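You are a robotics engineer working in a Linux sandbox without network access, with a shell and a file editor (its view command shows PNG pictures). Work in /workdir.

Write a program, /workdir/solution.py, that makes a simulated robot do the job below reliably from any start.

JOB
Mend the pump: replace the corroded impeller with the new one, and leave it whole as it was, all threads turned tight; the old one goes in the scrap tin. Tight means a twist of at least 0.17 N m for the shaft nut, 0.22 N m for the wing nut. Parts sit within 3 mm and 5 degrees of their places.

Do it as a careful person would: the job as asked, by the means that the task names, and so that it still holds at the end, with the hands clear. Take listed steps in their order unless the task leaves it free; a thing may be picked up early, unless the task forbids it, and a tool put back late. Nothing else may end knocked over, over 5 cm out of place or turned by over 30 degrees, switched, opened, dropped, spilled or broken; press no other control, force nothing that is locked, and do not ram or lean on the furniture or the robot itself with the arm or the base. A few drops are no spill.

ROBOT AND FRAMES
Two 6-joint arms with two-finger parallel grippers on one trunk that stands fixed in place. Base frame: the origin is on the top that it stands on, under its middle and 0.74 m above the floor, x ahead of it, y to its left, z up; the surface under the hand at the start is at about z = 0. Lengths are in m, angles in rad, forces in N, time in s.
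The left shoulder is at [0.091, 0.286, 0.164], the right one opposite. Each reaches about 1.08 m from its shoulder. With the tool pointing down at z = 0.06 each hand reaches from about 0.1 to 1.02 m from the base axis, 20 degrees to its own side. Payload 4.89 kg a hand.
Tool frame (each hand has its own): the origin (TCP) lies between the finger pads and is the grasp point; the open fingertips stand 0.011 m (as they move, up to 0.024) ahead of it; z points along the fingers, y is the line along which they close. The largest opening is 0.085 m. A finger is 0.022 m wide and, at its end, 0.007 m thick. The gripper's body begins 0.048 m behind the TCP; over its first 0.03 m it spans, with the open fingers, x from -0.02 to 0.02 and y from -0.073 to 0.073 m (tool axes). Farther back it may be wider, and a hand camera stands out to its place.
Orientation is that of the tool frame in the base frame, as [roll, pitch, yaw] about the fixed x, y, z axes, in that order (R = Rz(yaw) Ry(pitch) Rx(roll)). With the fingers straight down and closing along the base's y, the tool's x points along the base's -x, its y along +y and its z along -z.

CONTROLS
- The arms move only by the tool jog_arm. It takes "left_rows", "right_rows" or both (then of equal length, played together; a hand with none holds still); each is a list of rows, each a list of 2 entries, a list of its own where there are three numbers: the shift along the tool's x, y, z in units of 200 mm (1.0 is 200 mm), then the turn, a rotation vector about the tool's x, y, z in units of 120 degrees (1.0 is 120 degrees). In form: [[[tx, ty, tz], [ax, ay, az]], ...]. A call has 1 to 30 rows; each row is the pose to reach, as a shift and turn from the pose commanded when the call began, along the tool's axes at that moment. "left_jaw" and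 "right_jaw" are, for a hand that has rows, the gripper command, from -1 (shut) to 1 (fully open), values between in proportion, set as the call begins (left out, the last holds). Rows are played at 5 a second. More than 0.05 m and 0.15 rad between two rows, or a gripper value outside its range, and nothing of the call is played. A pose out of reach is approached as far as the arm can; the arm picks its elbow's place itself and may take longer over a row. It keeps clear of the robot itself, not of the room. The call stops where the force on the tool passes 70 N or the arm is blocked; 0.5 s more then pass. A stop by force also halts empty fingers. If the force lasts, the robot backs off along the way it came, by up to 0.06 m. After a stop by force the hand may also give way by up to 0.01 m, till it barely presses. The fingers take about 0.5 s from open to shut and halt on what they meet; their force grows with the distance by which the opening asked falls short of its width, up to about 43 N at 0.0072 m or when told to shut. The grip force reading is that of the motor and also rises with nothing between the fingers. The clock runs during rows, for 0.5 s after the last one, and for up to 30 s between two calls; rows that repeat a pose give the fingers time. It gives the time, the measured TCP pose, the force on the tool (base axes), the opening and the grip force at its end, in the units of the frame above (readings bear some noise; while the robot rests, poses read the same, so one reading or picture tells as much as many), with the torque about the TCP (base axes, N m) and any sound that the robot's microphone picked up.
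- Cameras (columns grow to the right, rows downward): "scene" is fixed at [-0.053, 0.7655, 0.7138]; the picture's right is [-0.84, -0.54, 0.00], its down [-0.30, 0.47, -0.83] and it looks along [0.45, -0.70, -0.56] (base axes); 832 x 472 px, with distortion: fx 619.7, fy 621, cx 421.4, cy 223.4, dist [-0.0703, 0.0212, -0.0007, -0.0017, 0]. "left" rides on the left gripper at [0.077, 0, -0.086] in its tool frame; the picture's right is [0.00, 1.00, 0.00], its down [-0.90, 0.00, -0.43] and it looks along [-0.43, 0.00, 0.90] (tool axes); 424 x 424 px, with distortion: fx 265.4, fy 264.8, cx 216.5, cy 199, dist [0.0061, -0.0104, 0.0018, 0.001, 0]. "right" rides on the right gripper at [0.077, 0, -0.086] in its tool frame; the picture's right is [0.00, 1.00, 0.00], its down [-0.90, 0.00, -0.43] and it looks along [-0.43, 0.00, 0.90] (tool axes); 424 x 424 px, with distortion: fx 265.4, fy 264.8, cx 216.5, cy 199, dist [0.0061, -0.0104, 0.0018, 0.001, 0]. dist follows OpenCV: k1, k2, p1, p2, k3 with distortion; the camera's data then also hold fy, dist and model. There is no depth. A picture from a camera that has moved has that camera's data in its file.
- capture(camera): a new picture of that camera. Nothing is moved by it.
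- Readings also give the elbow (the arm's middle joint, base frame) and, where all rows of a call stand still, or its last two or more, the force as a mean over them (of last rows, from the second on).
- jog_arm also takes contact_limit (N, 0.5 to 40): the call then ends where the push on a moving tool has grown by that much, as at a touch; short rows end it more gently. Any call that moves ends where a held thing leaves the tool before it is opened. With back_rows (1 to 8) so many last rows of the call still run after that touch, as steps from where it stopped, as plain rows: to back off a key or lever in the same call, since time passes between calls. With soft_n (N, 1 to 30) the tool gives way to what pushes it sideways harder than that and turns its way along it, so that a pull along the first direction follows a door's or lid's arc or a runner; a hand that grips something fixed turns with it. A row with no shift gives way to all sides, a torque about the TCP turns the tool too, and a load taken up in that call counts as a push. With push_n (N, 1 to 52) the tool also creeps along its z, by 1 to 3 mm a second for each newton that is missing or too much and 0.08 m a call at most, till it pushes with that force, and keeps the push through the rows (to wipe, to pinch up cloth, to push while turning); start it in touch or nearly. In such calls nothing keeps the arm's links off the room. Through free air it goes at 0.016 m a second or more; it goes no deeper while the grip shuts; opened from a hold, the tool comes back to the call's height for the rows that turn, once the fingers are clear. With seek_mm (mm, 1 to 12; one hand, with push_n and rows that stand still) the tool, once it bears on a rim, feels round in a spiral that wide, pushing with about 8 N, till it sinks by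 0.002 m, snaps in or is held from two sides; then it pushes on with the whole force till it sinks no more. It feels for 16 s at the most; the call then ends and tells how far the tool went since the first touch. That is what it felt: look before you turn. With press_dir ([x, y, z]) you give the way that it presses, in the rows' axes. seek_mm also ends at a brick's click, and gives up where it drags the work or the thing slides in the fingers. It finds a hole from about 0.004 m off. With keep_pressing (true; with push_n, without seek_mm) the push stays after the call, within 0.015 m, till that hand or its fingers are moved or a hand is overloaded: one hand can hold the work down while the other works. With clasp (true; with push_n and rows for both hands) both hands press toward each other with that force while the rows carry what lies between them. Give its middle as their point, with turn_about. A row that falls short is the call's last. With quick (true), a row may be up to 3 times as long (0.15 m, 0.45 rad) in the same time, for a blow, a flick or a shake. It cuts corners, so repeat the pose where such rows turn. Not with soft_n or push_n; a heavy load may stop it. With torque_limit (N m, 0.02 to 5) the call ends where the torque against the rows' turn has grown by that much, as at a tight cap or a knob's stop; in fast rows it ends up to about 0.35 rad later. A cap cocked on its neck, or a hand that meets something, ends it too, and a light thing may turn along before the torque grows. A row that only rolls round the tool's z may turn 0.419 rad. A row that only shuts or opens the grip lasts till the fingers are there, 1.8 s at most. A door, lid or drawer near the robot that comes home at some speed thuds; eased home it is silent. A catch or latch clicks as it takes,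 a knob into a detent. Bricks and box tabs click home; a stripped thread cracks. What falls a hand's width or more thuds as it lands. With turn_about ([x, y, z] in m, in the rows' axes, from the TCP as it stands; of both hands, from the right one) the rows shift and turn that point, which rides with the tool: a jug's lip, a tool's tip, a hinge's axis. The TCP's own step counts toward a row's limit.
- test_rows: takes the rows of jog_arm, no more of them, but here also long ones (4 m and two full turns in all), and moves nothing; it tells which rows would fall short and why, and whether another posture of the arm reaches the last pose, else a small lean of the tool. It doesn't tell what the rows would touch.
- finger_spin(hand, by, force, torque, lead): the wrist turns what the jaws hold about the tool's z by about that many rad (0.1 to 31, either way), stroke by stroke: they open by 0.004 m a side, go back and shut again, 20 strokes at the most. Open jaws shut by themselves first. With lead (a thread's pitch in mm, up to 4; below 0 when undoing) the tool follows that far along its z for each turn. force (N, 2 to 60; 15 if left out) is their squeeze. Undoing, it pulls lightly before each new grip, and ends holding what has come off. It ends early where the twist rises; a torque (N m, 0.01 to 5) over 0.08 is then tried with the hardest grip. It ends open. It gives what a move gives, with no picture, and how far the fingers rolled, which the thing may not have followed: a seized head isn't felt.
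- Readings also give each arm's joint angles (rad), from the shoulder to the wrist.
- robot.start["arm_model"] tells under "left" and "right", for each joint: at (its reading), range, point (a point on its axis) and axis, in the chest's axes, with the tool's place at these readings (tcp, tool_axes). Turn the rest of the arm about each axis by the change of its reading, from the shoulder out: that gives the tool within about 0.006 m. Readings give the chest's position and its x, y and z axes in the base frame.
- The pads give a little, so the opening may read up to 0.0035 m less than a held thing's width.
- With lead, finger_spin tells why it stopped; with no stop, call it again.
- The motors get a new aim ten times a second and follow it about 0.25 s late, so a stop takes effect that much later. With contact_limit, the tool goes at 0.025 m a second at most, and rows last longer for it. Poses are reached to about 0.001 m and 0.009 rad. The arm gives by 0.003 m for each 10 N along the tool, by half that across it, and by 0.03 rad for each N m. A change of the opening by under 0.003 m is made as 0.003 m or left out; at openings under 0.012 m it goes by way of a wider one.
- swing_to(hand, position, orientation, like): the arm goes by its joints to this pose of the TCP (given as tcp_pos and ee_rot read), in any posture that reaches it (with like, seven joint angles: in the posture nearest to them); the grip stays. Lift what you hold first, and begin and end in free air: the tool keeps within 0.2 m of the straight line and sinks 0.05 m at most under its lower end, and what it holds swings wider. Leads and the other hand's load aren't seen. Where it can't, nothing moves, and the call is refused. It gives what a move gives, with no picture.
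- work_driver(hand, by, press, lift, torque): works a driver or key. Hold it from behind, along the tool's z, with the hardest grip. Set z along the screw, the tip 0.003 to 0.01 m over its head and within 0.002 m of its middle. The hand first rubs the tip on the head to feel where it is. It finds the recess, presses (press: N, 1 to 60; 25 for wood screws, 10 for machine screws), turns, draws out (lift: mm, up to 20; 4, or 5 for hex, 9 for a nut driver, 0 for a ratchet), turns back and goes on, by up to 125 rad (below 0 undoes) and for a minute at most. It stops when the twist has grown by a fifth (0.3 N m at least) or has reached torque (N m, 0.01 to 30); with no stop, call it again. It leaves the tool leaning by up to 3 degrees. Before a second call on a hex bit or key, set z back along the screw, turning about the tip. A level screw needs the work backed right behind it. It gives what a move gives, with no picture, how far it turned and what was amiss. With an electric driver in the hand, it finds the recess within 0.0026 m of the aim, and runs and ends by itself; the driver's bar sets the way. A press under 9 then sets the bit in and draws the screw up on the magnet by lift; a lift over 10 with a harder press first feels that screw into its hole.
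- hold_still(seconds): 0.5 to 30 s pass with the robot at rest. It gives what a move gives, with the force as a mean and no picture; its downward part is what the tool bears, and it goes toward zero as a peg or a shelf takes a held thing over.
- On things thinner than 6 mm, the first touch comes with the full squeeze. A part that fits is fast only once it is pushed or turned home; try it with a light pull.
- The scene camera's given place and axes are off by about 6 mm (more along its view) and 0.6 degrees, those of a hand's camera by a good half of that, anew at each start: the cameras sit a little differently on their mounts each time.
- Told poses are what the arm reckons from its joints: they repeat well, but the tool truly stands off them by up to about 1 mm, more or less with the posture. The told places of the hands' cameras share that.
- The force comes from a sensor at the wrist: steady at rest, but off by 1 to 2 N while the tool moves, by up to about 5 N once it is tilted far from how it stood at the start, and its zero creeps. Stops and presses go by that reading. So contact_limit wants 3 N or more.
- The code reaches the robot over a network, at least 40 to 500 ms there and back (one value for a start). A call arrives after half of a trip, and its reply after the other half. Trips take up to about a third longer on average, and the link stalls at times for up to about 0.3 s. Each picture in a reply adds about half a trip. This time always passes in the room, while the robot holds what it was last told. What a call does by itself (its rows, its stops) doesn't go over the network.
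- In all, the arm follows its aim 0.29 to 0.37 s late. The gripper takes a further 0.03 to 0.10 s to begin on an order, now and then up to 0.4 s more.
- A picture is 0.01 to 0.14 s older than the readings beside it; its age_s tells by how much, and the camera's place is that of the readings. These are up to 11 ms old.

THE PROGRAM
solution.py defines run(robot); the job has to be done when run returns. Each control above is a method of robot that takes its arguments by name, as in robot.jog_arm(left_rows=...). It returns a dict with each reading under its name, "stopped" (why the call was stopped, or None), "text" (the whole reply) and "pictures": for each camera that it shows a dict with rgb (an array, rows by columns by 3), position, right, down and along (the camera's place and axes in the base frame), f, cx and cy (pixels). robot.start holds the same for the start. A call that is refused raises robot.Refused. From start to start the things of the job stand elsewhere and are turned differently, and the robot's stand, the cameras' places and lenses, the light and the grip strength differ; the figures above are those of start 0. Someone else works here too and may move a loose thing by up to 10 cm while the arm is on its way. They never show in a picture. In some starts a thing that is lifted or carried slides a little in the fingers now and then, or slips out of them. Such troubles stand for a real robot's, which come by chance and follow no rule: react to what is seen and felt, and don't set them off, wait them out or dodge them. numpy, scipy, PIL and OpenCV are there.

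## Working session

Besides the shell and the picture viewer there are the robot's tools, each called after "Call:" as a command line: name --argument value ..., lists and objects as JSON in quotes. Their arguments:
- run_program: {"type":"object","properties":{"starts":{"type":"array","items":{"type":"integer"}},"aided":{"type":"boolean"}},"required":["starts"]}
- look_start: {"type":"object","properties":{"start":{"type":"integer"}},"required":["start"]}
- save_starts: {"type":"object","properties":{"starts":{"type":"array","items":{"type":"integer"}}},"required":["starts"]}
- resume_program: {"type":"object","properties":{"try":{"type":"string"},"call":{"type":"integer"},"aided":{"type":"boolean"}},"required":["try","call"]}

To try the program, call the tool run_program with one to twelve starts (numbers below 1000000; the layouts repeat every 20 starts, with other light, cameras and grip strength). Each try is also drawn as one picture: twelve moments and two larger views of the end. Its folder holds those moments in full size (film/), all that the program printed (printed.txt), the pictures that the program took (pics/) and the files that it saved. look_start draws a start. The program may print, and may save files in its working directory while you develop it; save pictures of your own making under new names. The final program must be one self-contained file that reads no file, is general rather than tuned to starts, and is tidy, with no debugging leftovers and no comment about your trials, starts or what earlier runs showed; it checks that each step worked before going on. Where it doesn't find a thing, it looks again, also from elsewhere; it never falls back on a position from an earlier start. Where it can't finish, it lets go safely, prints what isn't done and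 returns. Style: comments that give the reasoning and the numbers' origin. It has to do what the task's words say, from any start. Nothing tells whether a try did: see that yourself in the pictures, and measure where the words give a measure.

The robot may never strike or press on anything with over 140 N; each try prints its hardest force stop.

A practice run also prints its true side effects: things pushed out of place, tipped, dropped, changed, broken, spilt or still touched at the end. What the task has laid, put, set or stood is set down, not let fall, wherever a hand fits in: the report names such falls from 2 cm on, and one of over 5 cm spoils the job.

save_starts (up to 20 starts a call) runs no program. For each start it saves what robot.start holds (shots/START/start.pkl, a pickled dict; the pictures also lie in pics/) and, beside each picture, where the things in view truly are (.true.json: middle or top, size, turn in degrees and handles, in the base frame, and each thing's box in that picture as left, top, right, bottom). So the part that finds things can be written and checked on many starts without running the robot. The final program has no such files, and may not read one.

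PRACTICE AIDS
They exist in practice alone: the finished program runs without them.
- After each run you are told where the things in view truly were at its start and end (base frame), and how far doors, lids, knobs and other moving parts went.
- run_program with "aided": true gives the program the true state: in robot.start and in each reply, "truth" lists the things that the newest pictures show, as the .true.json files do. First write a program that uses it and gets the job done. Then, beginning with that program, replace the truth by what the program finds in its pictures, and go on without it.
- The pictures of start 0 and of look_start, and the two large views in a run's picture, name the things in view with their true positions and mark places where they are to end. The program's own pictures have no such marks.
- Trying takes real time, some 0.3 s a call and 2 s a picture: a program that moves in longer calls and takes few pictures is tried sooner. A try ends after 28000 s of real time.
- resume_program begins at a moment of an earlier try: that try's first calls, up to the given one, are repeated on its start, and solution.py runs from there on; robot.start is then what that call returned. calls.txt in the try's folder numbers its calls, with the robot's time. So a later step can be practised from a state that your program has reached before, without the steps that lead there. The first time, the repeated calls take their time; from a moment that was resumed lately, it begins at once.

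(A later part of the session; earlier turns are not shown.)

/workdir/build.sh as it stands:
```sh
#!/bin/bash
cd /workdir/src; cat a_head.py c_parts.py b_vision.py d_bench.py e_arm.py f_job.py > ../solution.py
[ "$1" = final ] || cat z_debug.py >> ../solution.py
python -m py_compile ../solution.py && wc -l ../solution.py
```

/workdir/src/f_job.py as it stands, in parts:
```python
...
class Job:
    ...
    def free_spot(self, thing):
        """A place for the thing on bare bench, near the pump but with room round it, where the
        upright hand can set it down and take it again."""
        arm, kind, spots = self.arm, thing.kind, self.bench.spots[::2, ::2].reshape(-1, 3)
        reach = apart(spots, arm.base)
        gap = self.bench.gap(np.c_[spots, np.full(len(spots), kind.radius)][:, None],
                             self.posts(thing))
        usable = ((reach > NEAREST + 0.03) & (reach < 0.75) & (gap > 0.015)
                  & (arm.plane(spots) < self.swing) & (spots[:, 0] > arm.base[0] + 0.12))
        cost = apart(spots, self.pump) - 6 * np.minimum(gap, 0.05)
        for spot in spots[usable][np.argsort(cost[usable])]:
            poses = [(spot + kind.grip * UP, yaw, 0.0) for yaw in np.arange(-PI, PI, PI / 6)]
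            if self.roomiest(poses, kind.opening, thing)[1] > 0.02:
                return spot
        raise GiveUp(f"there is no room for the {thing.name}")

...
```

View /workdir/tmp/m1.png

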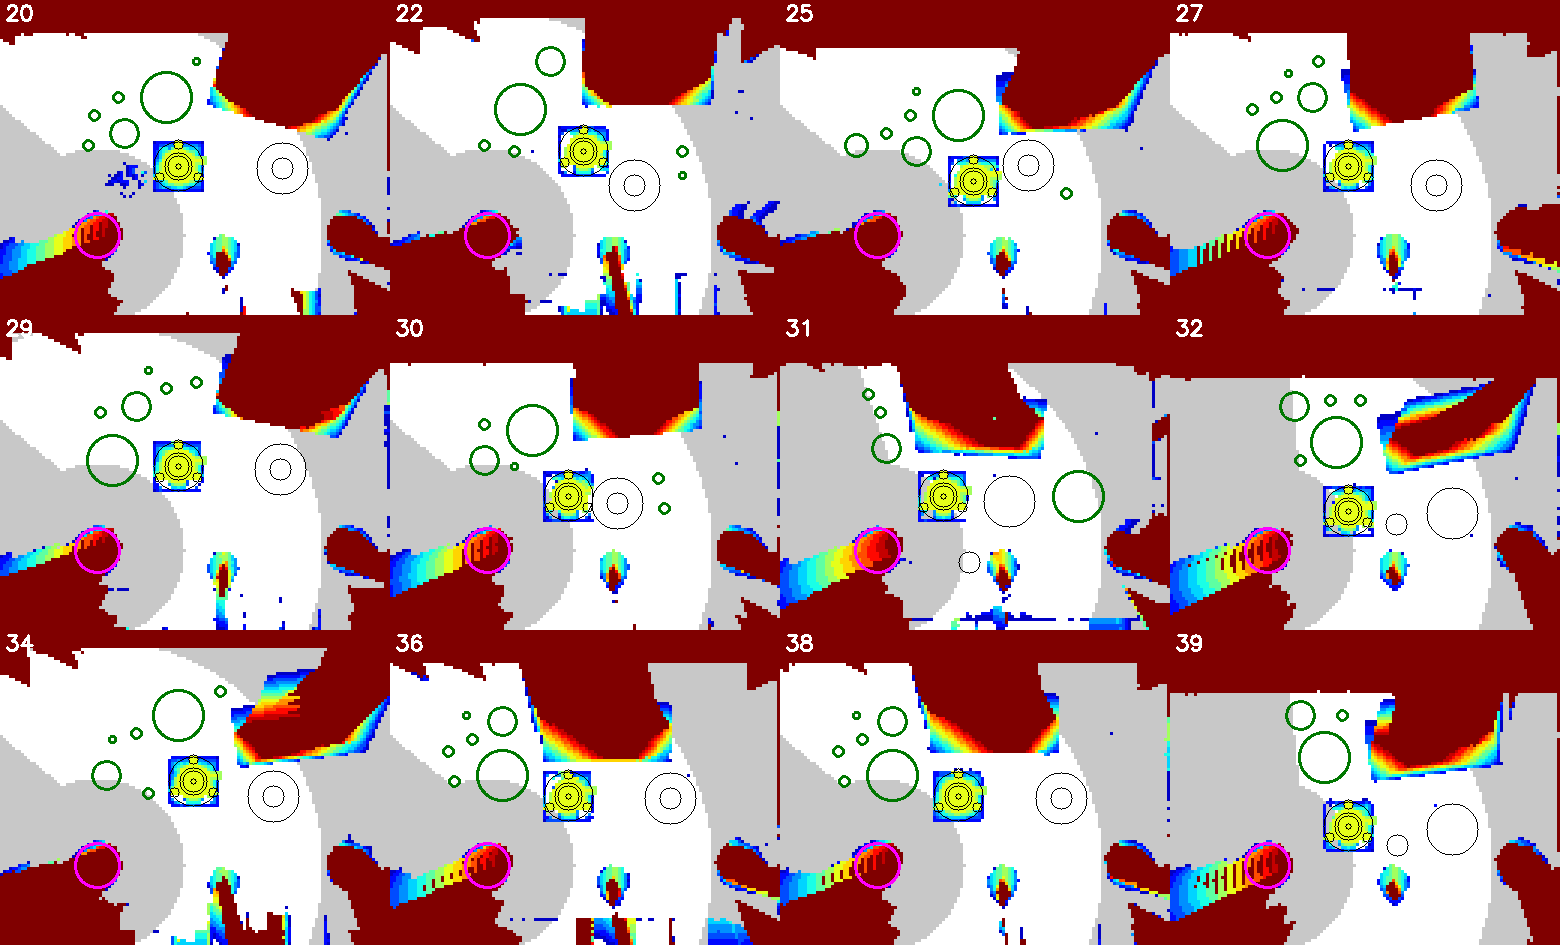

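```bash
cd /workdir && sed -i 's/(reach < 0.75) & (gap > 0.015)/(reach < 0.8) \& (gap > 0.015)/; s/6 \* np.minimum(gap, 0.05)/6 * np.minimum(gap, 0.03)/; s/kind.opening, thing)\[1\] > 0.02:/kind.opening, thing)[1] > 0.012:/' src/f_job.py && sed -i 's/< 0.75/< 0.8/' dev/maps.py && ./build.sh && python dev/maps.py; for s in 31 32 39; do python dev/mock.py $s | tr '\n' ';'; echo; done
```

```text
1154 ../solution.py
  room scrap tin [ 0.225 -0.021  0.043] -0.39 0.0 0.054;  room new impeller [0.019 0.115 0.039] -1.25 0.0 0.018;31 time 1033 calls 398 pics 63;
  room scrap tin [ 0.185 -0.195  0.043] -0.66 0.0 0.031;  room new impeller [ 0.147 -0.009  0.039] 0.92 0.0 0.025;32 time 1013 calls 399 pics 63;
  room scrap tin [ 0.18  -0.196  0.043] -0.66 0.0 0.055;  room new impeller [ 0.126 -0.014  0.039] -3.94 0.0 0.019;39 time 1025 calls 399 pics 63;
```

View /workdir/tmp/m1.png

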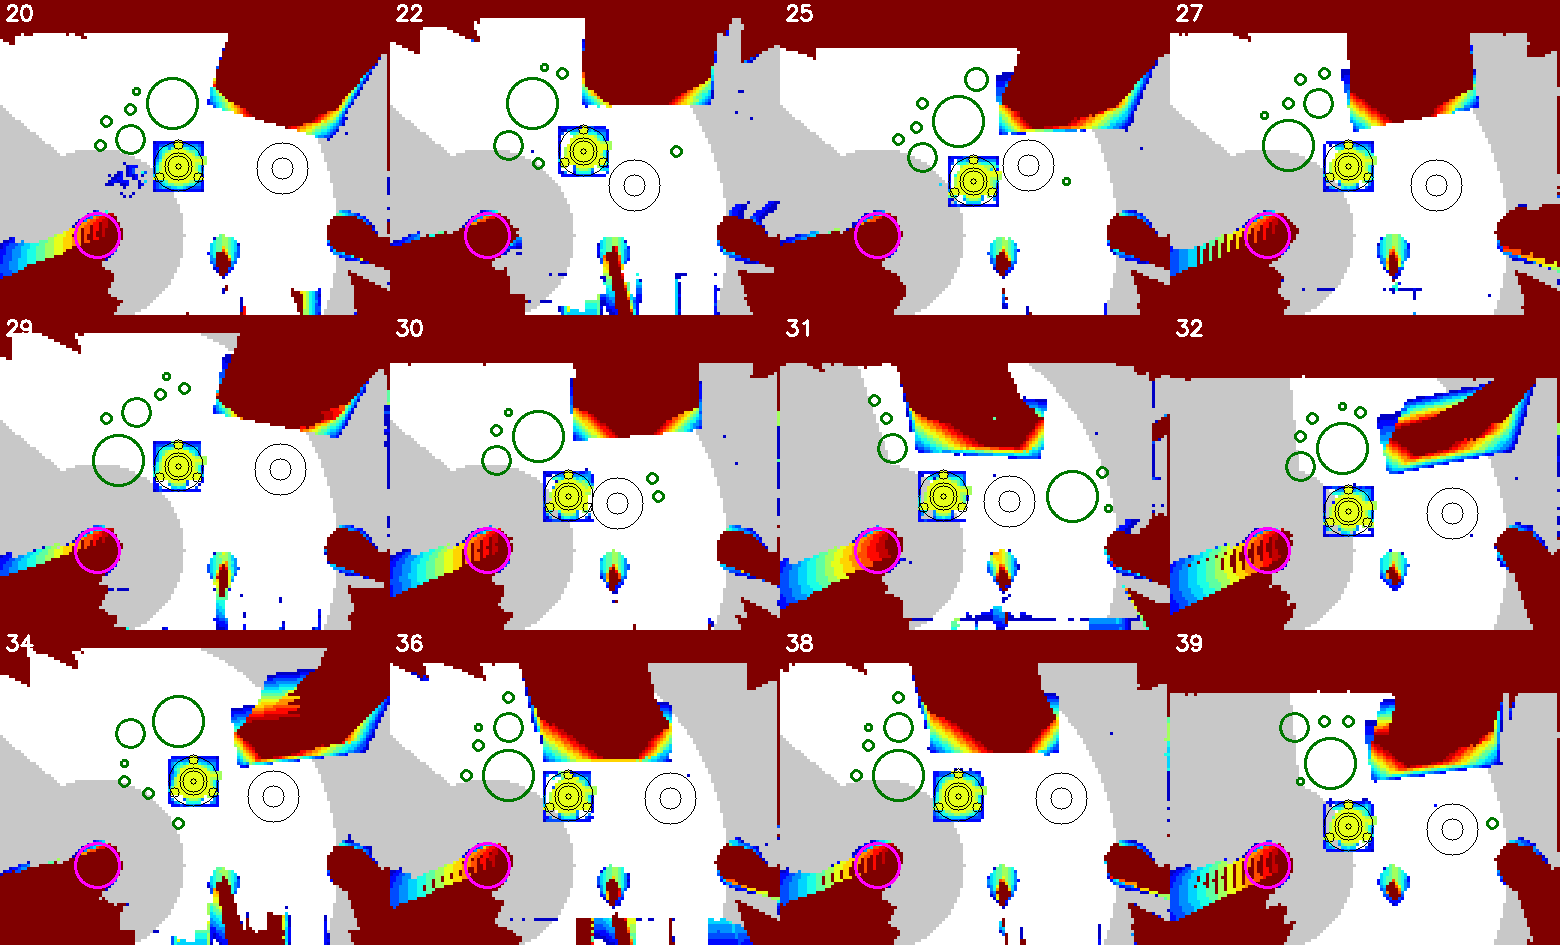

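Call:
run_program --starts '[20,22,25,27,29,30,31,32,34,36,38,39]' --aided true

```text
start 20: the program ran to its end; ended at 1014 s after 415 calls; force stops 0; side effects: turbine wing3 is still touched; picture: runs/013_start20/film.png
truly, at the start (base frame, m): new impeller middle [0.264, -0.03, 0.013], turned 110.0 degrees; diffuser plate middle [0.29, 0.15, 0.162], turned -90.0 degrees; pump cover middle [0.304, 0.15, 0.181], turned -90.0 degrees; shaft nut middle [0.29, 0.15, 0.165], turned -90.0 degrees; wing nut middle [0.364, 0.15, 0.174], turned -90.0 degrees; wing nut middle [0.253, 0.214, 0.174], turned -90.0 degrees; wing nut middle [0.253, 0.086, 0.174], turned -90.0 degrees; scrap tin top [0.28, -0.195, 0.004], turned -90.0 degrees; leaflet middle [0.531, -0.176, 0.133], turned -106.0 degrees
truly, at the end (base frame, m): pump cover middle [0.305, 0.15, 0.181], turned -90.0 degrees; wing nut middle [0.48, 0.309, 0.011], turned 136.0 degrees; wing nut middle [0.253, 0.086, 0.174], turned 166.0 degrees; corroded impeller middle [0.277, -0.195, 0.017], turned -90.0 degrees; scrap tin top [0.28, -0.195, 0.004], turned -90.0 degrees; scrap tin middle [0.28, -0.195, 0.015], turned -90.0 degrees; leaflet middle [0.531, -0.176, 0.133], turned -106.0 degrees
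Not done: stopped in row 2 (left hand): the held thing left the tool; the commanded pose is now the measured one
t 1013.5 calls 415

start 22: the program ran to its end; ended at 1119 s after 503 calls; force stops 0; side effects: turbine wing1 is still touched; picture: runs/013_start22/film.png
truly, at the start (base frame, m): new impeller middle [0.203, 0.095, 0.013], turned 154.0 degrees; diffuser plate middle [0.34, 0.1, 0.162], turned -90.0 degrees; pump cover middle [0.354, 0.1, 0.181], turned -90.0 degrees; shaft nut middle [0.34, 0.1, 0.165], turned -90.0 degrees; wing nut middle [0.414, 0.1, 0.174], turned -90.0 degrees; wing nut middle [0.303, 0.164, 0.174], turned -90.0 degrees; wing nut middle [0.303, 0.036, 0.174], turned -90.0 degrees; scrap tin top [0.227, -0.069, 0.004], turned -75.0 degrees
truly, at the end (base frame, m): diffuser plate middle [0.34, 0.101, 0.162], turned -88.0 degrees; pump cover middle [0.355, 0.1, 0.181], turned -90.0 degrees; shaft nut middle [0.34, 0.1, 0.165], turned -157.0 degrees; wing nut middle [0.414, 0.1, 0.211], turned -131.0 degrees; wing nut middle [0.303, 0.164, 0.174], turned 40.0 degrees; wing nut middle [0.303, 0.036, 0.174], turned 158.0 degrees; leaflet middle [0.59, -0.109, 0.133], turned -89.0 degrees; scrap tin middle [0.227, -0.069, 0.015], turned -75.0 degrees
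Not done: the wing nut 1 has slid in the fingers
t 1118.8 calls 503

start 25: the program ran to its end; ended at 1201 s after 550 calls; force stops 0; side effects: none; picture: runs/013_start25/film.png
truly, at the start (base frame, m): new impeller middle [0.203, 0.252, 0.013], turned -41.0 degrees; diffuser plate middle [0.24, 0.1, 0.162], turned -90.0 degrees; pump cover middle [0.254, 0.1, 0.181], turned -90.0 degrees; wing nut middle [0.314, 0.1, 0.174], turned -90.0 degrees; wing nut middle [0.203, 0.164, 0.174], turned -90.0 degrees; wing nut middle [0.203, 0.036, 0.174], turned -90.0 degrees; scrap tin top [0.289, -0.088, 0.004], turned -35.0 degrees; leaflet middle [0.504, -0.194, 0.133], turned -87.0 degrees; scrap tin middle [0.289, -0.088, 0.015], turned -35.0 degrees
truly, at the end (base frame, m): diffuser plate middle [0.24, 0.101, 0.162], turned -89.0 degrees; pump cover middle [0.254, 0.1, 0.181], turned -90.0 degrees; wing nut middle [0.314, 0.1, 0.174], turned -146.0 degrees; wing nut middle [0.203, 0.164, 0.174], turned -127.0 degrees; wing nut middle [0.203, 0.036, 0.174], turned 151.0 degrees; corroded impeller middle [0.289, -0.089, 0.017], turned 15.0 degrees; scrap tin top [0.289, -0.088, 0.004], turned -35.0 degrees; scrap tin middle [0.289, -0.088, 0.015], turned -35.0 degrees; leaflet middle [0.504, -0.194, 0.133], turned -87.0 degrees
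The pump is mended.
t 1201.3 calls 550

start 27: the program ran to its end; ended at 795 s after 320 calls; force stops 0; side effects: none; picture: runs/013_start27/film.png
truly, at the start (base frame, m): new impeller middle [0.34, 0.016, 0.013], turned 142.0 degrees; diffuser plate middle [0.29, 0.15, 0.162], turned -90.0 degrees; pump cover middle [0.304, 0.15, 0.181], turned -90.0 degrees; shaft nut middle [0.29, 0.15, 0.165], turned -90.0 degrees; wing nut middle [0.364, 0.15, 0.174], turned -90.0 degrees; wing nut middle [0.253, 0.214, 0.174], turned -90.0 degrees; wing nut middle [0.253, 0.086, 0.174], turned -90.0 degrees; scrap tin top [0.225, -0.144, 0.004], turned -83.0 degrees; leaflet middle [0.545, -0.054, 0.133], turned -79.0 degrees
truly, at the end (base frame, m): new impeller middle [0.29, 0.15, 0.144], turned 0.0 degrees; diffuser plate middle [0.436, 0.234, 0.014], turned -105.0 degrees; pump cover middle [0.374, 0.352, 0.026], turned -90.0 degrees; shaft nut middle [0.29, 0.15, 0.165], turned -135.0 degrees; wing nut middle [0.501, 0.351, 0.011], turned 38.0 degrees; wing nut middle [0.602, 0.229, 0.011], turned -50.0 degrees; wing nut middle [0.581, 0.31, 0.011], turned 61.0 degrees; corroded impeller middle [0.223, -0.144, 0.017], turned -90.0 degrees; scrap tin top [0.225, -0.144, 0.004], turned -83.0 degrees; leaflet middle [0.545, -0.054, 0.133], turned -79.0 degrees
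Not done: the fingers did not close on the diffuser plate
t 794.4 calls 320

start 29: the program ran to its end; ended at 1316 s after 532 calls; force stops 0; side effects: none; picture: runs/013_start29/film.png
truly, at the start (base frame, m): new impeller middle [0.498, 0.146, 0.013], turned -88.0 degrees; diffuser plate middle [0.34, 0.15, 0.162], turned -90.0 degrees; pump cover middle [0.354, 0.15, 0.181], turned -90.0 degrees; shaft nut middle [0.34, 0.15, 0.165], turned -90.0 degrees; wing nut middle [0.414, 0.15, 0.174], turned -90.0 degrees; wing nut middle [0.303, 0.214, 0.174], turned -90.0 degrees; wing nut middle [0.303, 0.086, 0.174], turned -90.0 degrees; scrap tin top [0.33, -0.195, 0.004], turned -90.0 degrees; leaflet middle [0.573, -0.195, 0.133], turned -101.0 degrees
truly, at the end (base frame, m): pump cover middle [0.355, 0.15, 0.181], turned -90.0 degrees; wing nut middle [0.414, 0.15, 0.174], turned -140.0 degrees; wing nut middle [0.303, 0.214, 0.174], turned 65.0 degrees; wing nut middle [0.303, 0.086, 0.174], turned 166.0 degrees; corroded impeller middle [0.329, -0.194, 0.017], turned -90.0 degrees; scrap tin top [0.33, -0.195, 0.004], turned -90.0 degrees
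The pump is mended.
t 1316.3 calls 532

start 30: the program ran to its end; ended at 1106 s after 489 calls; force stops 0; side effects: turbine wing1 is still touched; picture: runs/013_start30/film.png
truly, at the start (base frame, m): new impeller middle [0.358, 0.048, 0.013], turned 129.0 degrees; pump cover middle [0.254, 0.15, 0.181], turned -90.0 degrees; wing nut middle [0.314, 0.15, 0.174], turned -90.0 degrees; wing nut middle [0.203, 0.214, 0.174], turned -90.0 degrees; wing nut middle [0.203, 0.086, 0.174], turned -90.0 degrees; scrap tin top [0.212, -0.011, 0.004], turned -14.0 degrees; leaflet middle [0.542, -0.071, 0.133], turned -85.0 degrees
truly, at the end (base frame, m): diffuser plate middle [0.24, 0.15, 0.162], turned -89.0 degrees; pump cover middle [0.254, 0.15, 0.181], turned -90.0 degrees; shaft nut middle [0.24, 0.15, 0.165], turned 33.0 degrees; wing nut middle [0.314, 0.149, 0.211], turned -121.0 degrees; wing nut middle [0.203, 0.214, 0.174], turned -138.0 degrees; wing nut middle [0.203, 0.086, 0.174], turned 157.0 degrees; corroded impeller middle [0.212, -0.01, 0.017], turned 0.0 degrees; scrap tin middle [0.212, -0.011, 0.015], turned -14.0 degrees; leaflet middle [0.542, -0.071, 0.133], turned -85.0 degrees
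Not done: the wing nut 1 has slid in the fingers
t 1105.6 calls 489

start 31: the program ran to its end; ended at 632 s after 242 calls; force stops 0; side effects: turbine nut is still touched; picture: runs/013_start31/film.png
truly, at the start (base frame, m): new impeller middle [0.019, 0.112, 0.013], turned -23.0 degrees; diffuser plate middle [0.24, 0.2, 0.162], turned -90.0 degrees; pump cover middle [0.254, 0.2, 0.181], turned -90.0 degrees; shaft nut middle [0.24, 0.2, 0.165], turned -90.0 degrees; wing nut middle [0.314, 0.2, 0.174], turned -90.0 degrees; wing nut middle [0.203, 0.264, 0.174], turned -90.0 degrees; wing nut middle [0.203, 0.136, 0.174], turned -90.0 degrees; scrap tin top [0.226, -0.023, 0.004], turned 179.0 degrees; leaflet middle [0.475, 0.076, 0.133], turned -93.0 degrees; scrap tin middle [0.226, -0.023, 0.015], turned 179.0 degrees
truly, at the end (base frame, m): new impeller middle [0.019, 0.112, 0.013], turned -23.0 degrees; diffuser plate middle [0.4, 0.389, 0.014], turned -90.0 degrees; pump cover middle [0.254, -0.232, 0.026], turned -90.0 degrees; shaft nut middle [0.193, -0.345, 0.112], turned 79.0 degrees; wing nut middle [0.5, 0.39, 0.011], turned -67.0 degrees; wing nut middle [0.561, 0.431, 0.011], turned -125.0 degrees; wing nut middle [0.32, -0.33, 0.011], turned -56.0 degrees; corroded impeller middle [0.24, 0.2, 0.144], turned -90.0 degrees; scrap tin top [0.226, -0.023, 0.004], turned 179.0 degrees; scrap tin middle [0.226, -0.023, 0.015], turned 179.0 degrees
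Not done: out of reach
t 631.8 calls 242

start 32: the program ran to its end; ended at 415 s after 156 calls; force stops 0; side effects: none; picture: runs/013_start32/film.png
truly, at the start (base frame, m): new impeller middle [0.146, -0.009, 0.013], turned 173.0 degrees; pump cover middle [0.204, 0.15, 0.181], turned -90.0 degrees; wing nut middle [0.264, 0.15, 0.174], turned -90.0 degrees; wing nut middle [0.153, 0.214, 0.174], turned -90.0 degrees; wing nut middle [0.153, 0.086, 0.174], turned -90.0 degrees; scrap tin top [0.18, -0.195, 0.004], turned -90.0 degrees; leaflet middle [0.447, -0.17, 0.133], turned -79.0 degrees
truly, at the end (base frame, m): new impeller middle [0.146, -0.009, 0.013], turned 173.0 degrees; pump cover middle [0.205, 0.15, 0.181], turned -90.0 degrees; wing nut middle [0.441, 0.309, 0.011], turned 41.0 degrees; wing nut middle [0.501, 0.27, 0.011], turned 15.0 degrees; wing nut middle [0.464, 0.104, 0.011], turned 48.0 degrees; leaflet middle [0.447, -0.17, 0.133], turned -79.0 degrees
Not done: stopped in row 12 (left hand): the held thing left the tool; the commanded pose is now the measured one
t 415.2 calls 156

start 34: the program ran to its end; ended at 956 s after 429 calls; force stops 0; side effects: turbine wing3 is still touched; picture: runs/013_start34/film.png
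truly, at the start (base frame, m): new impeller middle [0.395, 0.25, 0.013], turned -32.0 degrees; diffuser plate middle [0.34, 0.1, 0.162], turned -90.0 degrees; pump cover middle [0.354, 0.1, 0.181], turned -90.0 degrees; shaft nut middle [0.34, 0.1, 0.165], turned -90.0 degrees; wing nut middle [0.414, 0.1, 0.174], turned -90.0 degrees; wing nut middle [0.303, 0.164, 0.174], turned -90.0 degrees; wing nut middle [0.303, 0.036, 0.174], turned -90.0 degrees; scrap tin top [0.291, -0.165, 0.004], turned -9.0 degrees; leaflet middle [0.511, -0.245, 0.133], turned -83.0 degrees
truly, at the end (base frame, m): pump cover middle [0.354, 0.1, 0.181], turned -90.0 degrees; wing nut middle [0.199, 0.15, 0.011], turned 26.0 degrees; wing nut middle [0.299, 0.251, 0.011], turned 105.0 degrees; wing nut middle [0.303, 0.036, 0.174], turned 166.0 degrees; corroded impeller middle [0.29, -0.164, 0.017], turned -90.0 degrees; scrap tin top [0.291, -0.165, 0.004], turned -9.0 degrees; scrap tin middle [0.291, -0.165, 0.015], turned -9.0 degrees; leaflet middle [0.511, -0.245, 0.133], turned -83.0 degrees
Not done: stopped in row 2 (left hand): the held thing left the tool; the commanded pose is now the measured one
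t 955.4 calls 429

start 36: the program ran to its end; ended at 732 s after 289 calls; force stops 0; side effects: turbine nut is still touched; picture: runs/013_start36/film.png
truly, at the start (base frame, m): new impeller middle [0.308, -0.056, 0.013], turned -118.0 degrees; diffuser plate middle [0.29, 0.15, 0.162], turned -90.0 degrees; pump cover middle [0.304, 0.15, 0.181], turned -90.0 degrees; shaft nut middle [0.29, 0.15, 0.165], turned -90.0 degrees; wing nut middle [0.364, 0.15, 0.174], turned -90.0 degrees; wing nut middle [0.253, 0.214, 0.174], turned -90.0 degrees; wing nut middle [0.253, 0.086, 0.174], turned -90.0 degrees; scrap tin top [0.28, -0.195, 0.004], turned -90.0 degrees; leaflet middle [0.501, 0.023, 0.133], turned -90.0 degrees
truly, at the end (base frame, m): new impeller middle [0.29, 0.15, 0.144], turned -92.0 degrees; diffuser plate middle [0.521, 0.369, 0.014], turned -90.0 degrees; pump cover middle [0.375, 0.349, 0.026], turned -90.0 degrees; shaft nut middle [0.288, 0.151, 0.2], turned 124.0 degrees; wing nut middle [0.36, 0.489, 0.011], turned 51.0 degrees; wing nut middle [0.62, 0.37, 0.011], turned 120.0 degrees; corroded impeller middle [0.28, -0.194, 0.017], turned -90.0 degrees; scrap tin top [0.28, -0.195, 0.004], turned -90.0 degrees; leaflet middle [0.501, 0.023, 0.133], turned -90.0 degrees; scrap tin middle [0.28, -0.195, 0.015], turned -90.0 degrees
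Not done: the shaft nut has slid in the fingers
t 731.4 calls 289

start 38: the program ran to its end; ended at 179 s after 73 calls; force stops 1, the hardest at 75 N; side effects: turbine wing1 is still touched; picture: runs/013_start38/film.png
truly, at the start (base frame, m): new impeller middle [0.112, 0.091, 0.013], turned 161.0 degrees; pump cover middle [0.304, 0.15, 0.181], turned -90.0 degrees; wing nut middle [0.364, 0.15, 0.174], turned -90.0 degrees; wing nut middle [0.253, 0.214, 0.174], turned -90.0 degrees; wing nut middle [0.253, 0.086, 0.174], turned -90.0 degrees; scrap tin top [0.28, -0.195, 0.004], turned -90.0 degrees; leaflet middle [0.533, 0.03, 0.133], turned -92.0 degrees
truly, at the end (base frame, m): new impeller middle [0.112, 0.091, 0.013], turned 161.0 degrees; pump cover middle [0.304, 0.15, 0.181], turned -90.0 degrees; wing nut middle [0.364, 0.15, 0.182], turned 85.0 degrees; wing nut middle [0.253, 0.214, 0.174], turned -90.0 degrees; wing nut middle [0.253, 0.086, 0.174], turned -90.0 degrees; scrap tin top [0.28, -0.195, 0.004], turned -90.0 degrees; leaflet middle [0.533, 0.03, 0.133], turned -92.0 degrees; scrap tin middle [0.28, -0.195, 0.015], turned -90.0 degrees
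Not done: stopped in row 11 (left hand): the force on the tool passed its limit at 75 N (the readings are from after the stop); the commanded pose is now the measured one
t 179.2 calls 73

start 39: the program ran to its end; ended at 396 s after 152 calls; force stops 0; side effects: turbine wing3 is still touched; picture: runs/013_start39/film.png
truly, at the start (base frame, m): new impeller middle [0.126, -0.012, 0.013], turned 150.0 degrees; pump cover middle [0.204, 0.15, 0.181], turned -90.0 degrees; shaft nut middle [0.19, 0.15, 0.165], turned -90.0 degrees; wing nut middle [0.264, 0.15, 0.174], turned -90.0 degrees; wing nut middle [0.153, 0.214, 0.174], turned -90.0 degrees; wing nut middle [0.153, 0.086, 0.174], turned -90.0 degrees; scrap tin top [0.18, -0.195, 0.004], turned -90.0 degrees; leaflet middle [0.463, -0.124, 0.133], turned -82.0 degrees
truly, at the end (base frame, m): new impeller middle [0.126, -0.012, 0.013], turned 150.0 degrees; pump cover middle [0.205, 0.15, 0.181], turned -90.0 degrees; shaft nut middle [0.19, 0.15, 0.165], turned -90.0 degrees; wing nut middle [0.54, 0.17, 0.011], turned 15.0 degrees; wing nut middle [0.56, 0.231, 0.011], turned 16.0 degrees; wing nut middle [0.198, -0.324, 0.245], turned -98.0 degrees; scrap tin top [0.18, -0.195, 0.004], turned -90.0 degrees; scrap tin middle [0.18, -0.195, 0.015], turned -90.0 degrees; leaflet middle [0.463, -0.124, 0.133], turned -82.0 degrees
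Not done: out of reach
t 395.9 calls 152
```

```bash
cd /workdir/runs && for s in 20 34 32 38; do echo "=== $s"; grep -v '!!' 013_start$s/log.txt | tail -14 | sed 's/^ *//; s/TEXT.*\]//' | cut -c1-230; done
```

```text
=== 20
#402 t=994.8 l r2 {} [0.251  0.0849 0.2013] y-0.133 F [-0.1 -0.3 -0.4] Tz 0.34 w 0.0045 g 32.8   
#403 t=996.1 l r2 {} [0.2509 0.085  0.2013] y-0.203 F [-0.7  0.8  0.5] Tz 0.39 w 0.0045 g 32.7   
#404 t=997.5 l r2 {} [0.2505 0.0849 0.2014] y-0.273 F [-4.5 -0.1  0.9] Tz 0.4 w 0.0045 g 33.4   
#405 t=998.9 l r2 {} [0.2503 0.0847 0.2015] y-0.339 F [-4.5 -0.3  0.3] Tz 0.34 w 0.0048 g 33.2   
#406 t=1000.2 l r2 {} [0.25   0.084  0.2014] y-0.411 F [-5.1 -1.3  0.2] Tz 0.37 w 0.0051 g 34.1   
#407 t=1001.5 l r2 {} [0.2497 0.0837 0.2015] y-0.480 F [-4.3 -3.9  0. ] Tz 0.39 w 0.0056 g 34.4   
#408 t=1003.2 l r2 {} [0.2495 0.0833 0.2014] y-0.553 F [-6.  -6.6  0.6] Tz 0.3 w 0.0056 g 34.8   
#409 t=1004.5 l r2 {} [0.2493 0.083  0.2015] y-0.620 F [-7.4 -8.3  0. ] Tz 0.34 w 0.0061 g 35.4   
#410 t=1005.9 l r2 {} [0.2489 0.0822 0.2017] y-0.694 F [-7.3 -8.7 -0.3] Tz 0.22 w 0.0061 g 35.0   
#411 t=1007.3 l r2 {} [0.2491 0.0816 0.2016] y-0.763 F [ -9.4 -11.2   0.1] Tz 0.29 w 0.0061 g 35.6   
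#412 t=1008.7 l r2 {} [0.2488 0.0811 0.2021] y-0.831 F [ -6.7 -13.3  -0.1] Tz 0.28 w 0.0061 g 35.0   
#413 t=1010.0 l r2 {} [0.2488 0.0806 0.202 ] y-0.905 F [-10.4 -14.1   2.4] Tz 0.3 w 0.0061 g 34.9   
#414 t=1011.4 l r2 {} [0.2484 0.0802 0.2021] y-0.971 F [-11.2 -17.9   1.3] Tz 0.42 w 0.0056 g 34.3   
#415 t=1013.5 l r2 {} [0.2538 0.0826 0.2039] y-1.051 F [2.7 0.  0.4] Tz -0.03 w 0.0 g 29.9 STOP row 2 (left hand): the held thing left the tool; the comman  
=== 34
#416 t=939.2 l r2 {} [0.3006 0.0354 0.2013] y-0.149 F [-1.7 -3.3 -0.4] Tz 0.25 w 0.0043 g 32.4   
#417 t=940.4 l r2 {} [0.3005 0.0354 0.2013] y-0.219 F [-0.2  0.2 -0.1] Tz 0.17 w 0.0043 g 32.1   
#418 t=941.6 l r2 {} [0.3001 0.0351 0.2013] y-0.283 F [-0.9 -1.5  0. ] Tz 0.32 w 0.0043 g 32.4   
#419 t=942.8 l r2 {} [0.2999 0.0348 0.2013] y-0.358 F [-5.  -2.9  0.2] Tz 0.33 w 0.0049 g 32.5   
#420 t=944.0 l r2 {} [0.2997 0.0342 0.2014] y-0.428 F [-5.2 -2.7  0.7] Tz 0.32 w 0.0052 g 32.4   
#421 t=945.2 l r2 {} [0.2994 0.0337 0.2015] y-0.500 F [-6.9 -5.9  1.3] Tz 0.32 w 0.0052 g 32.9   
#422 t=946.4 l r2 {} [0.2989 0.0335 0.2017] y-0.568 F [-6.5 -6.3  0.1] Tz 0.33 w 0.0056 g 33.7   
#423 t=947.6 l r2 {} [0.2988 0.0331 0.2017] y-0.639 F [ -7.5 -10.2  -0.1] Tz 0.31 w 0.0059 g 34.1   
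#424 t=948.8 l r2 {} [0.2987 0.0326 0.2019] y-0.714 F [ -8.2 -12.4  -0.2] Tz 0.17 w 0.0059 g 34.1   
#425 t=950.0 l r2 {} [0.2987 0.0317 0.2017] y-0.782 F [ -7.7 -12.6  -0.3] Tz 0.25 w 0.0059 g 34.4   
#426 t=951.1 l r2 {} [0.2989 0.0312 0.2019] y-0.849 F [ -8.5 -17.1   0.1] Tz 0.26 w 0.0059 g 33.5   
#427 t=952.3 l r2 {} [0.2981 0.0307 0.2022] y-0.922 F [ -8.1 -20.    0.6] Tz 0.28 w 0.0059 g 33.5   
#428 t=953.5 l r2 {} [0.2978 0.0303 0.2022] y-0.988 F [-11.5 -19.6   0.5] Tz 0.3 w 0.0056 g 34.0   
#429 t=955.4 l r2 {} [0.3032 0.0354 0.2031] y-1.070 F [1.7 1.1 0.1] Tz -0.04 w 0.0 g 26.2 STOP row 2 (left hand): the held thing left the tool; the comman  
=== 32
#148 t=394.9 l r11 {'quick': True, 'jaw': 0.08} [0.153  0.0856 0.194 ] y-2.562 F [-0.7 -0.8  0.1] Tz -0.01 w 0.0456 g 0.1   
#149 t=398.5 l r11 {'quick': True, 'jaw': -1.0} [0.1528 0.0857 0.195 ] y0.582 F [-0.5 -0.9 -3.1] Tz -0.03 w 0.018 g 41.8   
#150 t=401.8 l r11 {'quick': True, 'jaw': 0.08} [0.1528 0.0856 0.1948] y-2.555 F [-0.5 -0.6  0.2] Tz -0.01 w 0.0456 g 0.0   
#151 t=405.4 l r11 {'quick': True, 'jaw': -1.0} [0.153  0.0859 0.1967] y0.583 F [-0.5 -0.4  0.2] Tz -0.01 w 0.018 g 41.7   
> comes_free 0.0050
#152 t=407.8 l r7 {'contact_limit': 4} [0.1529 0.0858 0.2016] y0.582 F [-0.4 -0.3 -0.1] Tz -0.03 w 0.018 g 41.7   TRUE-IN-HAND [-0.1  0.  24.6] tilt 0 yaw 1
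= comes_free True
#153 t=409.8 l r5 {} [0.1521 0.0852 0.2395] y0.582 F [ 0.  -0.5 -0.6] Tz -0.02 w 0.018 g 42.1   TRUE-IN-HAND [ 0.3 -0.2 24.5] tilt 0 yaw 1
#154 t=409.8 capture m-c [-1.6  0.  -1.4]
HOLD wing nut 3 True pic 154 agree 0.62 [-0.57 -1.48 25.47] change [-0.57 -1.48 -0.03] [-0.    0.   -0.01]
> lay_down
> travel [0.5397 0.1516 0.0755] -0.1994 0.0000
#155 t=412.0 l r3 {} [0.1522 0.0851 0.28  ] y0.582 F [-1.3 -0.2 -0.1] Tz -0.01 w 0.018 g 41.6   TRUE-IN-HAND [ 0.3 -0.1 25. ] tilt 0 yaw 1
#156 t=415.2 l r13 {} [0.513  0.1334 0.2808] y-0.150 F [-0.4 -0.6  0.9] Tz 0.01 w 0.0 g 33.8 STOP row 12 (left hand): the held thing left the tool; the comma  tilt 0 yaw 57
=== 38
#62 t=142.1 l r11 {'quick': True, 'jaw': -1.0} [0.3625 0.1473 0.1966] y1.097 F [-11.2 -24.3  -4.2] Tz -0.04 w 0.0171 g 44.7   
#63 t=145.8 l r11 {'quick': True, 'jaw': 0.08} [0.3666 0.1541 0.197 ] y-2.046 F [ 0.1 -0.4 -0.4] Tz 0.01 w 0.0465 g 0.1   
#64 t=149.2 l r11 {'quick': True, 'jaw': -1.0} [0.3627 0.1473 0.1975] y1.097 F [-11.9 -23.1  -3.9] Tz -0.01 w 0.0171 g 44.4   
#65 t=153.2 l r11 {'quick': True, 'jaw': 0.08} [0.3665 0.1538 0.197 ] y-2.048 F [ 0.5 -0.6  0.1] Tz -0.01 w 0.0465 g 0.1   
#66 t=156.4 l r11 {'quick': True, 'jaw': -1.0} [0.3625 0.147  0.1979] y1.095 F [-11.8 -22.8  -3.7] Tz -0.01 w 0.0171 g 44.7   
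#67 t=160.5 l r11 {'quick': True, 'jaw': 0.08} [0.3665 0.1538 0.1977] y-2.043 F [ 0.2  0.1 -0.1] Tz -0.01 w 0.0465 g 0.0   
#68 t=163.7 l r11 {'quick': True, 'jaw': -1.0} [0.3627 0.1475 0.1985] y1.094 F [-11.8 -23.9  -3.7] Tz -0.01 w 0.0171 g 44.7   
#69 t=167.8 l r11 {'quick': True, 'jaw': 0.08} [0.3667 0.1539 0.1986] y-2.043 F [ 0.2  0.  -0.1] Tz -0.01 w 0.0465 g 0.1   
#70 t=171.2 l r11 {'quick': True, 'jaw': -1.0} [0.3626 0.1475 0.1991] y1.095 F [-13.  -23.1  -2. ] Tz 0.03 w 0.0171 g 44.3   
> comes_free 0.0050
#71 t=173.0 l r7 {'contact_limit': 4} [0.3638 0.1498 0.202 ] y1.098 F [0.8 0.7 2.2] Tz -0.02 w 0.0171 g 45.3 STOP row 6 (left hand): the force on the tool changed by as much  TRUE-IN-HAND [-4.1 -0.7 32. ] tilt 12 yaw 16
= comes_free False
#72 t=176.0 l r11 {'quick': True, 'jaw': 0.08} [0.365  0.1514 0.1987] y-2.037 F [ 0.3  0.2 -0.4] Tz 0.01 w 0.0465 g 0.0   
#73 t=179.2 l r11 {'quick': True, 'jaw': -1.0} [0.3465 0.1425 0.198 ] y0.650 F [-3.3 -0.7  0.7] Tz -0.01 w 0.0 g 35.4 STOP row 11 (left hand): the force on the tool passed its limit   
```

```bash
cd /workdir/runs && for s in 22 30 36 27 31 39; do echo "=== $s"; grep -v '!!' 013_start$s/log.txt | tail -9 | sed 's/^ *//' | cut -c1-330; done
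```

```text
=== 22
HOLD wing nut 1 True pic 499 agree 0.43 [-0.1  -0.54 25.89] change [ 0.1  -0.54 -0.01] [-0.     0.     0.003]
> screw_on <wing nut 1 [0.301  0.2489 0.    ] -1.565>
> insert <wing nut 1 [0.301  0.2489 0.    ] -1.565> 0.0078 1.0364
> travel [0.413  0.099  0.2259] 1.0364
#500 t=1112.8 l r6 {} [0.2996 0.2488 0.2458] y-1.548 F [ 0.3  0.5 -1.4] Tz -0.03 w 0.018 g 41.1   TRUE-IN-HAND [ 1.2  0.4 25.8] tilt 1 yaw 180
#501 t=1117.7 l r20 {} [0.4137 0.1009 0.2452] y1.049 F [ 0.1  0.6 -0.2] Tz 0.0 w 0.0176 g 40.9   TRUE-IN-HAND [ 0.7 -0.6 25.2] tilt 0 yaw 169
#502 t=1118.8 l r2 {} [0.4141 0.101  0.2257] y1.049 F [ 0.9  0.5 -0.6] Tz -0.02 w 0.0176 g 40.9   TRUE-IN-HAND [ 1.  -0.3 25.7] tilt 0 yaw 169
#503 t=1118.8 capture m-c [ 1.1  2.  -0.2]
HOLD wing nut 1 False pic 503 agree 0.18 [ 0.57 -0.81 25.91] change [ 0.68 -0.27  0.02] [-0.    -0.    -0.006]
=== 30
HOLD wing nut 1 True pic 485 agree 0.56 [-2.19  0.25 25.44] change [-0.34  0.25  0.03] [ 0.001  0.    -0.004]
> screw_on <wing nut 1 [ 0.2984 -0.1314  0.    ] 1.280>
> insert <wing nut 1 [ 0.2984 -0.1314  0.    ] 1.280> 0.0078 1.0394
> travel [0.3126 0.147  0.2254] 1.0394
#486 t=1099.2 l r6 {} [ 0.3028 -0.1299  0.2451] y-1.847 F [ 0.2 -1.  -0.7] Tz -0.02 w 0.0181 g 40.7   TRUE-IN-HAND [-1.   0.6 25.1] tilt 1 yaw 179
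#487 t=1104.4 l r22 {} [0.3135 0.1482 0.2453] y1.053 F [ 0.6 -0.8  0.1] Tz -0.01 w 0.0181 g 40.6   TRUE-IN-HAND [-1.  -0.2 25.3] tilt 1 yaw 180
#488 t=1105.6 l r2 {} [0.3138 0.1482 0.2255] y1.051 F [ 0.4 -0.4  0.2] Tz 0.01 w 0.0181 g 41.1   TRUE-IN-HAND [-0.8  0.2 25.5] tilt 1 yaw 179
#489 t=1105.6 capture m-c [1.2 1.2 0.1]
HOLD wing nut 1 False pic 489 agree 0.34 [-2.04  0.23 25.45] change [ 0.15 -0.02  0.  ] [0.    0.    0.001]
=== 36
HOLD shaft nut True pic 285 agree 0.63 [-1.95  0.44 26.32] change [0.03 0.44 0.02] [0. 0. 0.]
> screw_on <shaft nut [0.4175 0.5118 0.    ] 2.892>
> insert <shaft nut [0.4175 0.5118 0.    ] 2.892> 0.0064 2.3697
> travel [0.2907 0.1496 0.2183] 2.3697
#286 t=725.3 l r6 {} [0.416  0.5123 0.2382] y0.016 F [ 1.1 -0.8 -0.4] Tz -0.02 w 0.0244 g 39.8   TRUE-IN-HAND [-3.1 -0.3 26.2] tilt 0 yaw -12
#287 t=729.9 l r18 {} [0.2907 0.1497 0.2377] y2.371 F [ 0.7 -0.6  0.2] Tz 0.0 w 0.0244 g 40.1   TRUE-IN-HAND [-2.2  0.2 26.7] tilt 1 yaw -12
#288 t=731.4 l r2 {} [0.2908 0.1498 0.2185] y2.371 F [ 1.4 -0.8  1.6] Tz 0.02 w 0.0244 g 40.0   TRUE-IN-HAND [-2.9  1.  26.5] tilt 0 yaw -12
#289 t=731.4 capture m-c [0.1 0.2 0.2]
HOLD shaft nut False pic 289 agree -0.02 [-2.18  0.3  26.3 ] change [-0.22 -0.14 -0.02] [-0. -0. -0.]
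=== 27
> travel [0.5005 0.2492 0.083 ] -1.3069 0.0000 0.0620
#315 t=785.4 l r8 {'quick': True, 'jaw': 0.46} [0.5    0.2515 0.2335] y-1.299 F [ 0.3 -0.7  0. ] Tz 0.0 w 0.0624 g 0.0   
#316 t=787.3 l r5 {} [0.4992 0.2513 0.0829] y-1.297 F [-0.1 -0.6  0.9] Tz 0.0 w 0.0624 g 0.0   
#317 t=787.3 capture m-c [-1.3  2.1 -0.1]
SEE diffuser plate True pic 317 agree 0.82 [0.5006 0.2492 0.    ] -0.260 moved [ 0.1 -0. ] err [-0.4 -1.8  0. ] dyaw 0.1 tilt 0
> grasp <diffuser plate [0.5006 0.2492 0.    ] -0.260> -1.3069 0.0000
#318 t=789.1 l r2 {} [0.4993 0.2513 0.0831] y-1.297 F [ 0.  -0.6  0.9] Tz -0.01 w 0.0624 g 0.1   
#319 t=792.4 l r12 {'contact_limit': 6} [0.4999 0.2512 0.0327] y-1.297 F [ 0.  -0.5  0.3] Tz 0.0 w 0.0624 g 0.1   
#320 t=794.4 l r3 {'jaw': -1.0} [0.4999 0.2512 0.0328] y-1.297 F [ 0.1 -0.6  0.4] Tz 0.0 w 0.0 g 31.3   
=== 31
#238 t=623.8 l r7 {'contact_limit': 4} [0.24   0.2039 0.2003] y2.446 F [ 1.3 -0.7  0.4] Tz -0.03 w 0.024 g 38.1   TRUE-IN-HAND [-1.2 -0.  32.3] tilt 4 yaw 14
= comes_free True
#239 t=625.6 l r5 {} [0.24   0.2032 0.2385] y2.446 F [ 1.8 -1.   1. ] Tz -0.03 w 0.024 g 38.4   TRUE-IN-HAND [-1.1  0.2 32.5] tilt 4 yaw 14
#240 t=625.6 capture m-c [-0.3  2.  -0.2]
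HOLD shaft nut False pic 240 agree 0.27 [-0.48 -0.97 26.5 ] change [-0.48 -0.97 -0.  ] [-0.  0. -0.]
> lay_down
> travel [ 0.1989 -0.35    0.0765] 1.1476 0.0000
#241 t=630.1 l r17 {} [ 0.1924 -0.3471  0.2323] y1.135 F [ 1.2 -0.5  0.6] Tz -0.03 w 0.024 g 38.2   TRUE-IN-HAND [-0.9 -0.4 33.3] tilt 4 yaw 14
#242 t=631.8 l r6 {} [ 0.1927 -0.3463  0.1363] y1.135 F [ 0.9 -0.9  1.1] Tz -0.02 w 0.024 g 37.6  TEXT ['left hand out of reach, approached as far as the arm can: row 4 (row 4: the arm would meet the other arm; short by 0.034 m and 0.0 rad)'] TRUE-IN-HAND [-1.  -0.  32.3] tilt 4 yaw 14
=== 39
#148 t=388.1 l r7 {'contact_limit': 4} [0.1533 0.0858 0.2042] y0.578 F [-0.5 -0.2  0. ] Tz -0.02 w 0.018 g 37.9   TRUE-IN-HAND [ 0.   0.3 27.2] tilt 0 yaw 2
= comes_free True
#149 t=390.0 l r5 {} [0.1531 0.0865 0.242 ] y0.578 F [-0.2  0.2 -0.8] Tz 0.0 w 0.018 g 38.3   TRUE-IN-HAND [-0.2  0.3 27. ] tilt 0 yaw 2
#150 t=390.0 capture m-c [-0.1  2.   1.1]
HOLD wing nut 3 True pic 150 agree 0.41 [ 1.06 -0.64 25.53] change [ 1.06 -0.64  0.03] [-0.    -0.    -0.018]
> lay_down
> travel [ 0.2004 -0.3312  0.0755] -1.7716 0.0000
#151 t=391.6 l r2 {} [0.1531 0.0868 0.2624] y0.578 F [-1.1  0.  -0.2] Tz -0.01 w 0.018 g 38.4   TRUE-IN-HAND [-0.1  0.1 27.4] tilt 0 yaw 2
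#152 t=395.9 l r18 {} [ 0.1985 -0.3235  0.2612] y-1.741 F [-0.4  0.1  0. ] Tz 0.0 w 0.018 g 37.3  TEXT ['left hand out of reach, approached as far as the arm can: row 17 (row 17: the arm would meet the other arm; short by 0.006 m and 0.035 rad)'] TRUE-IN-HAND [ 0.4 -0.4 27.2] tilt 0 yaw 2
```

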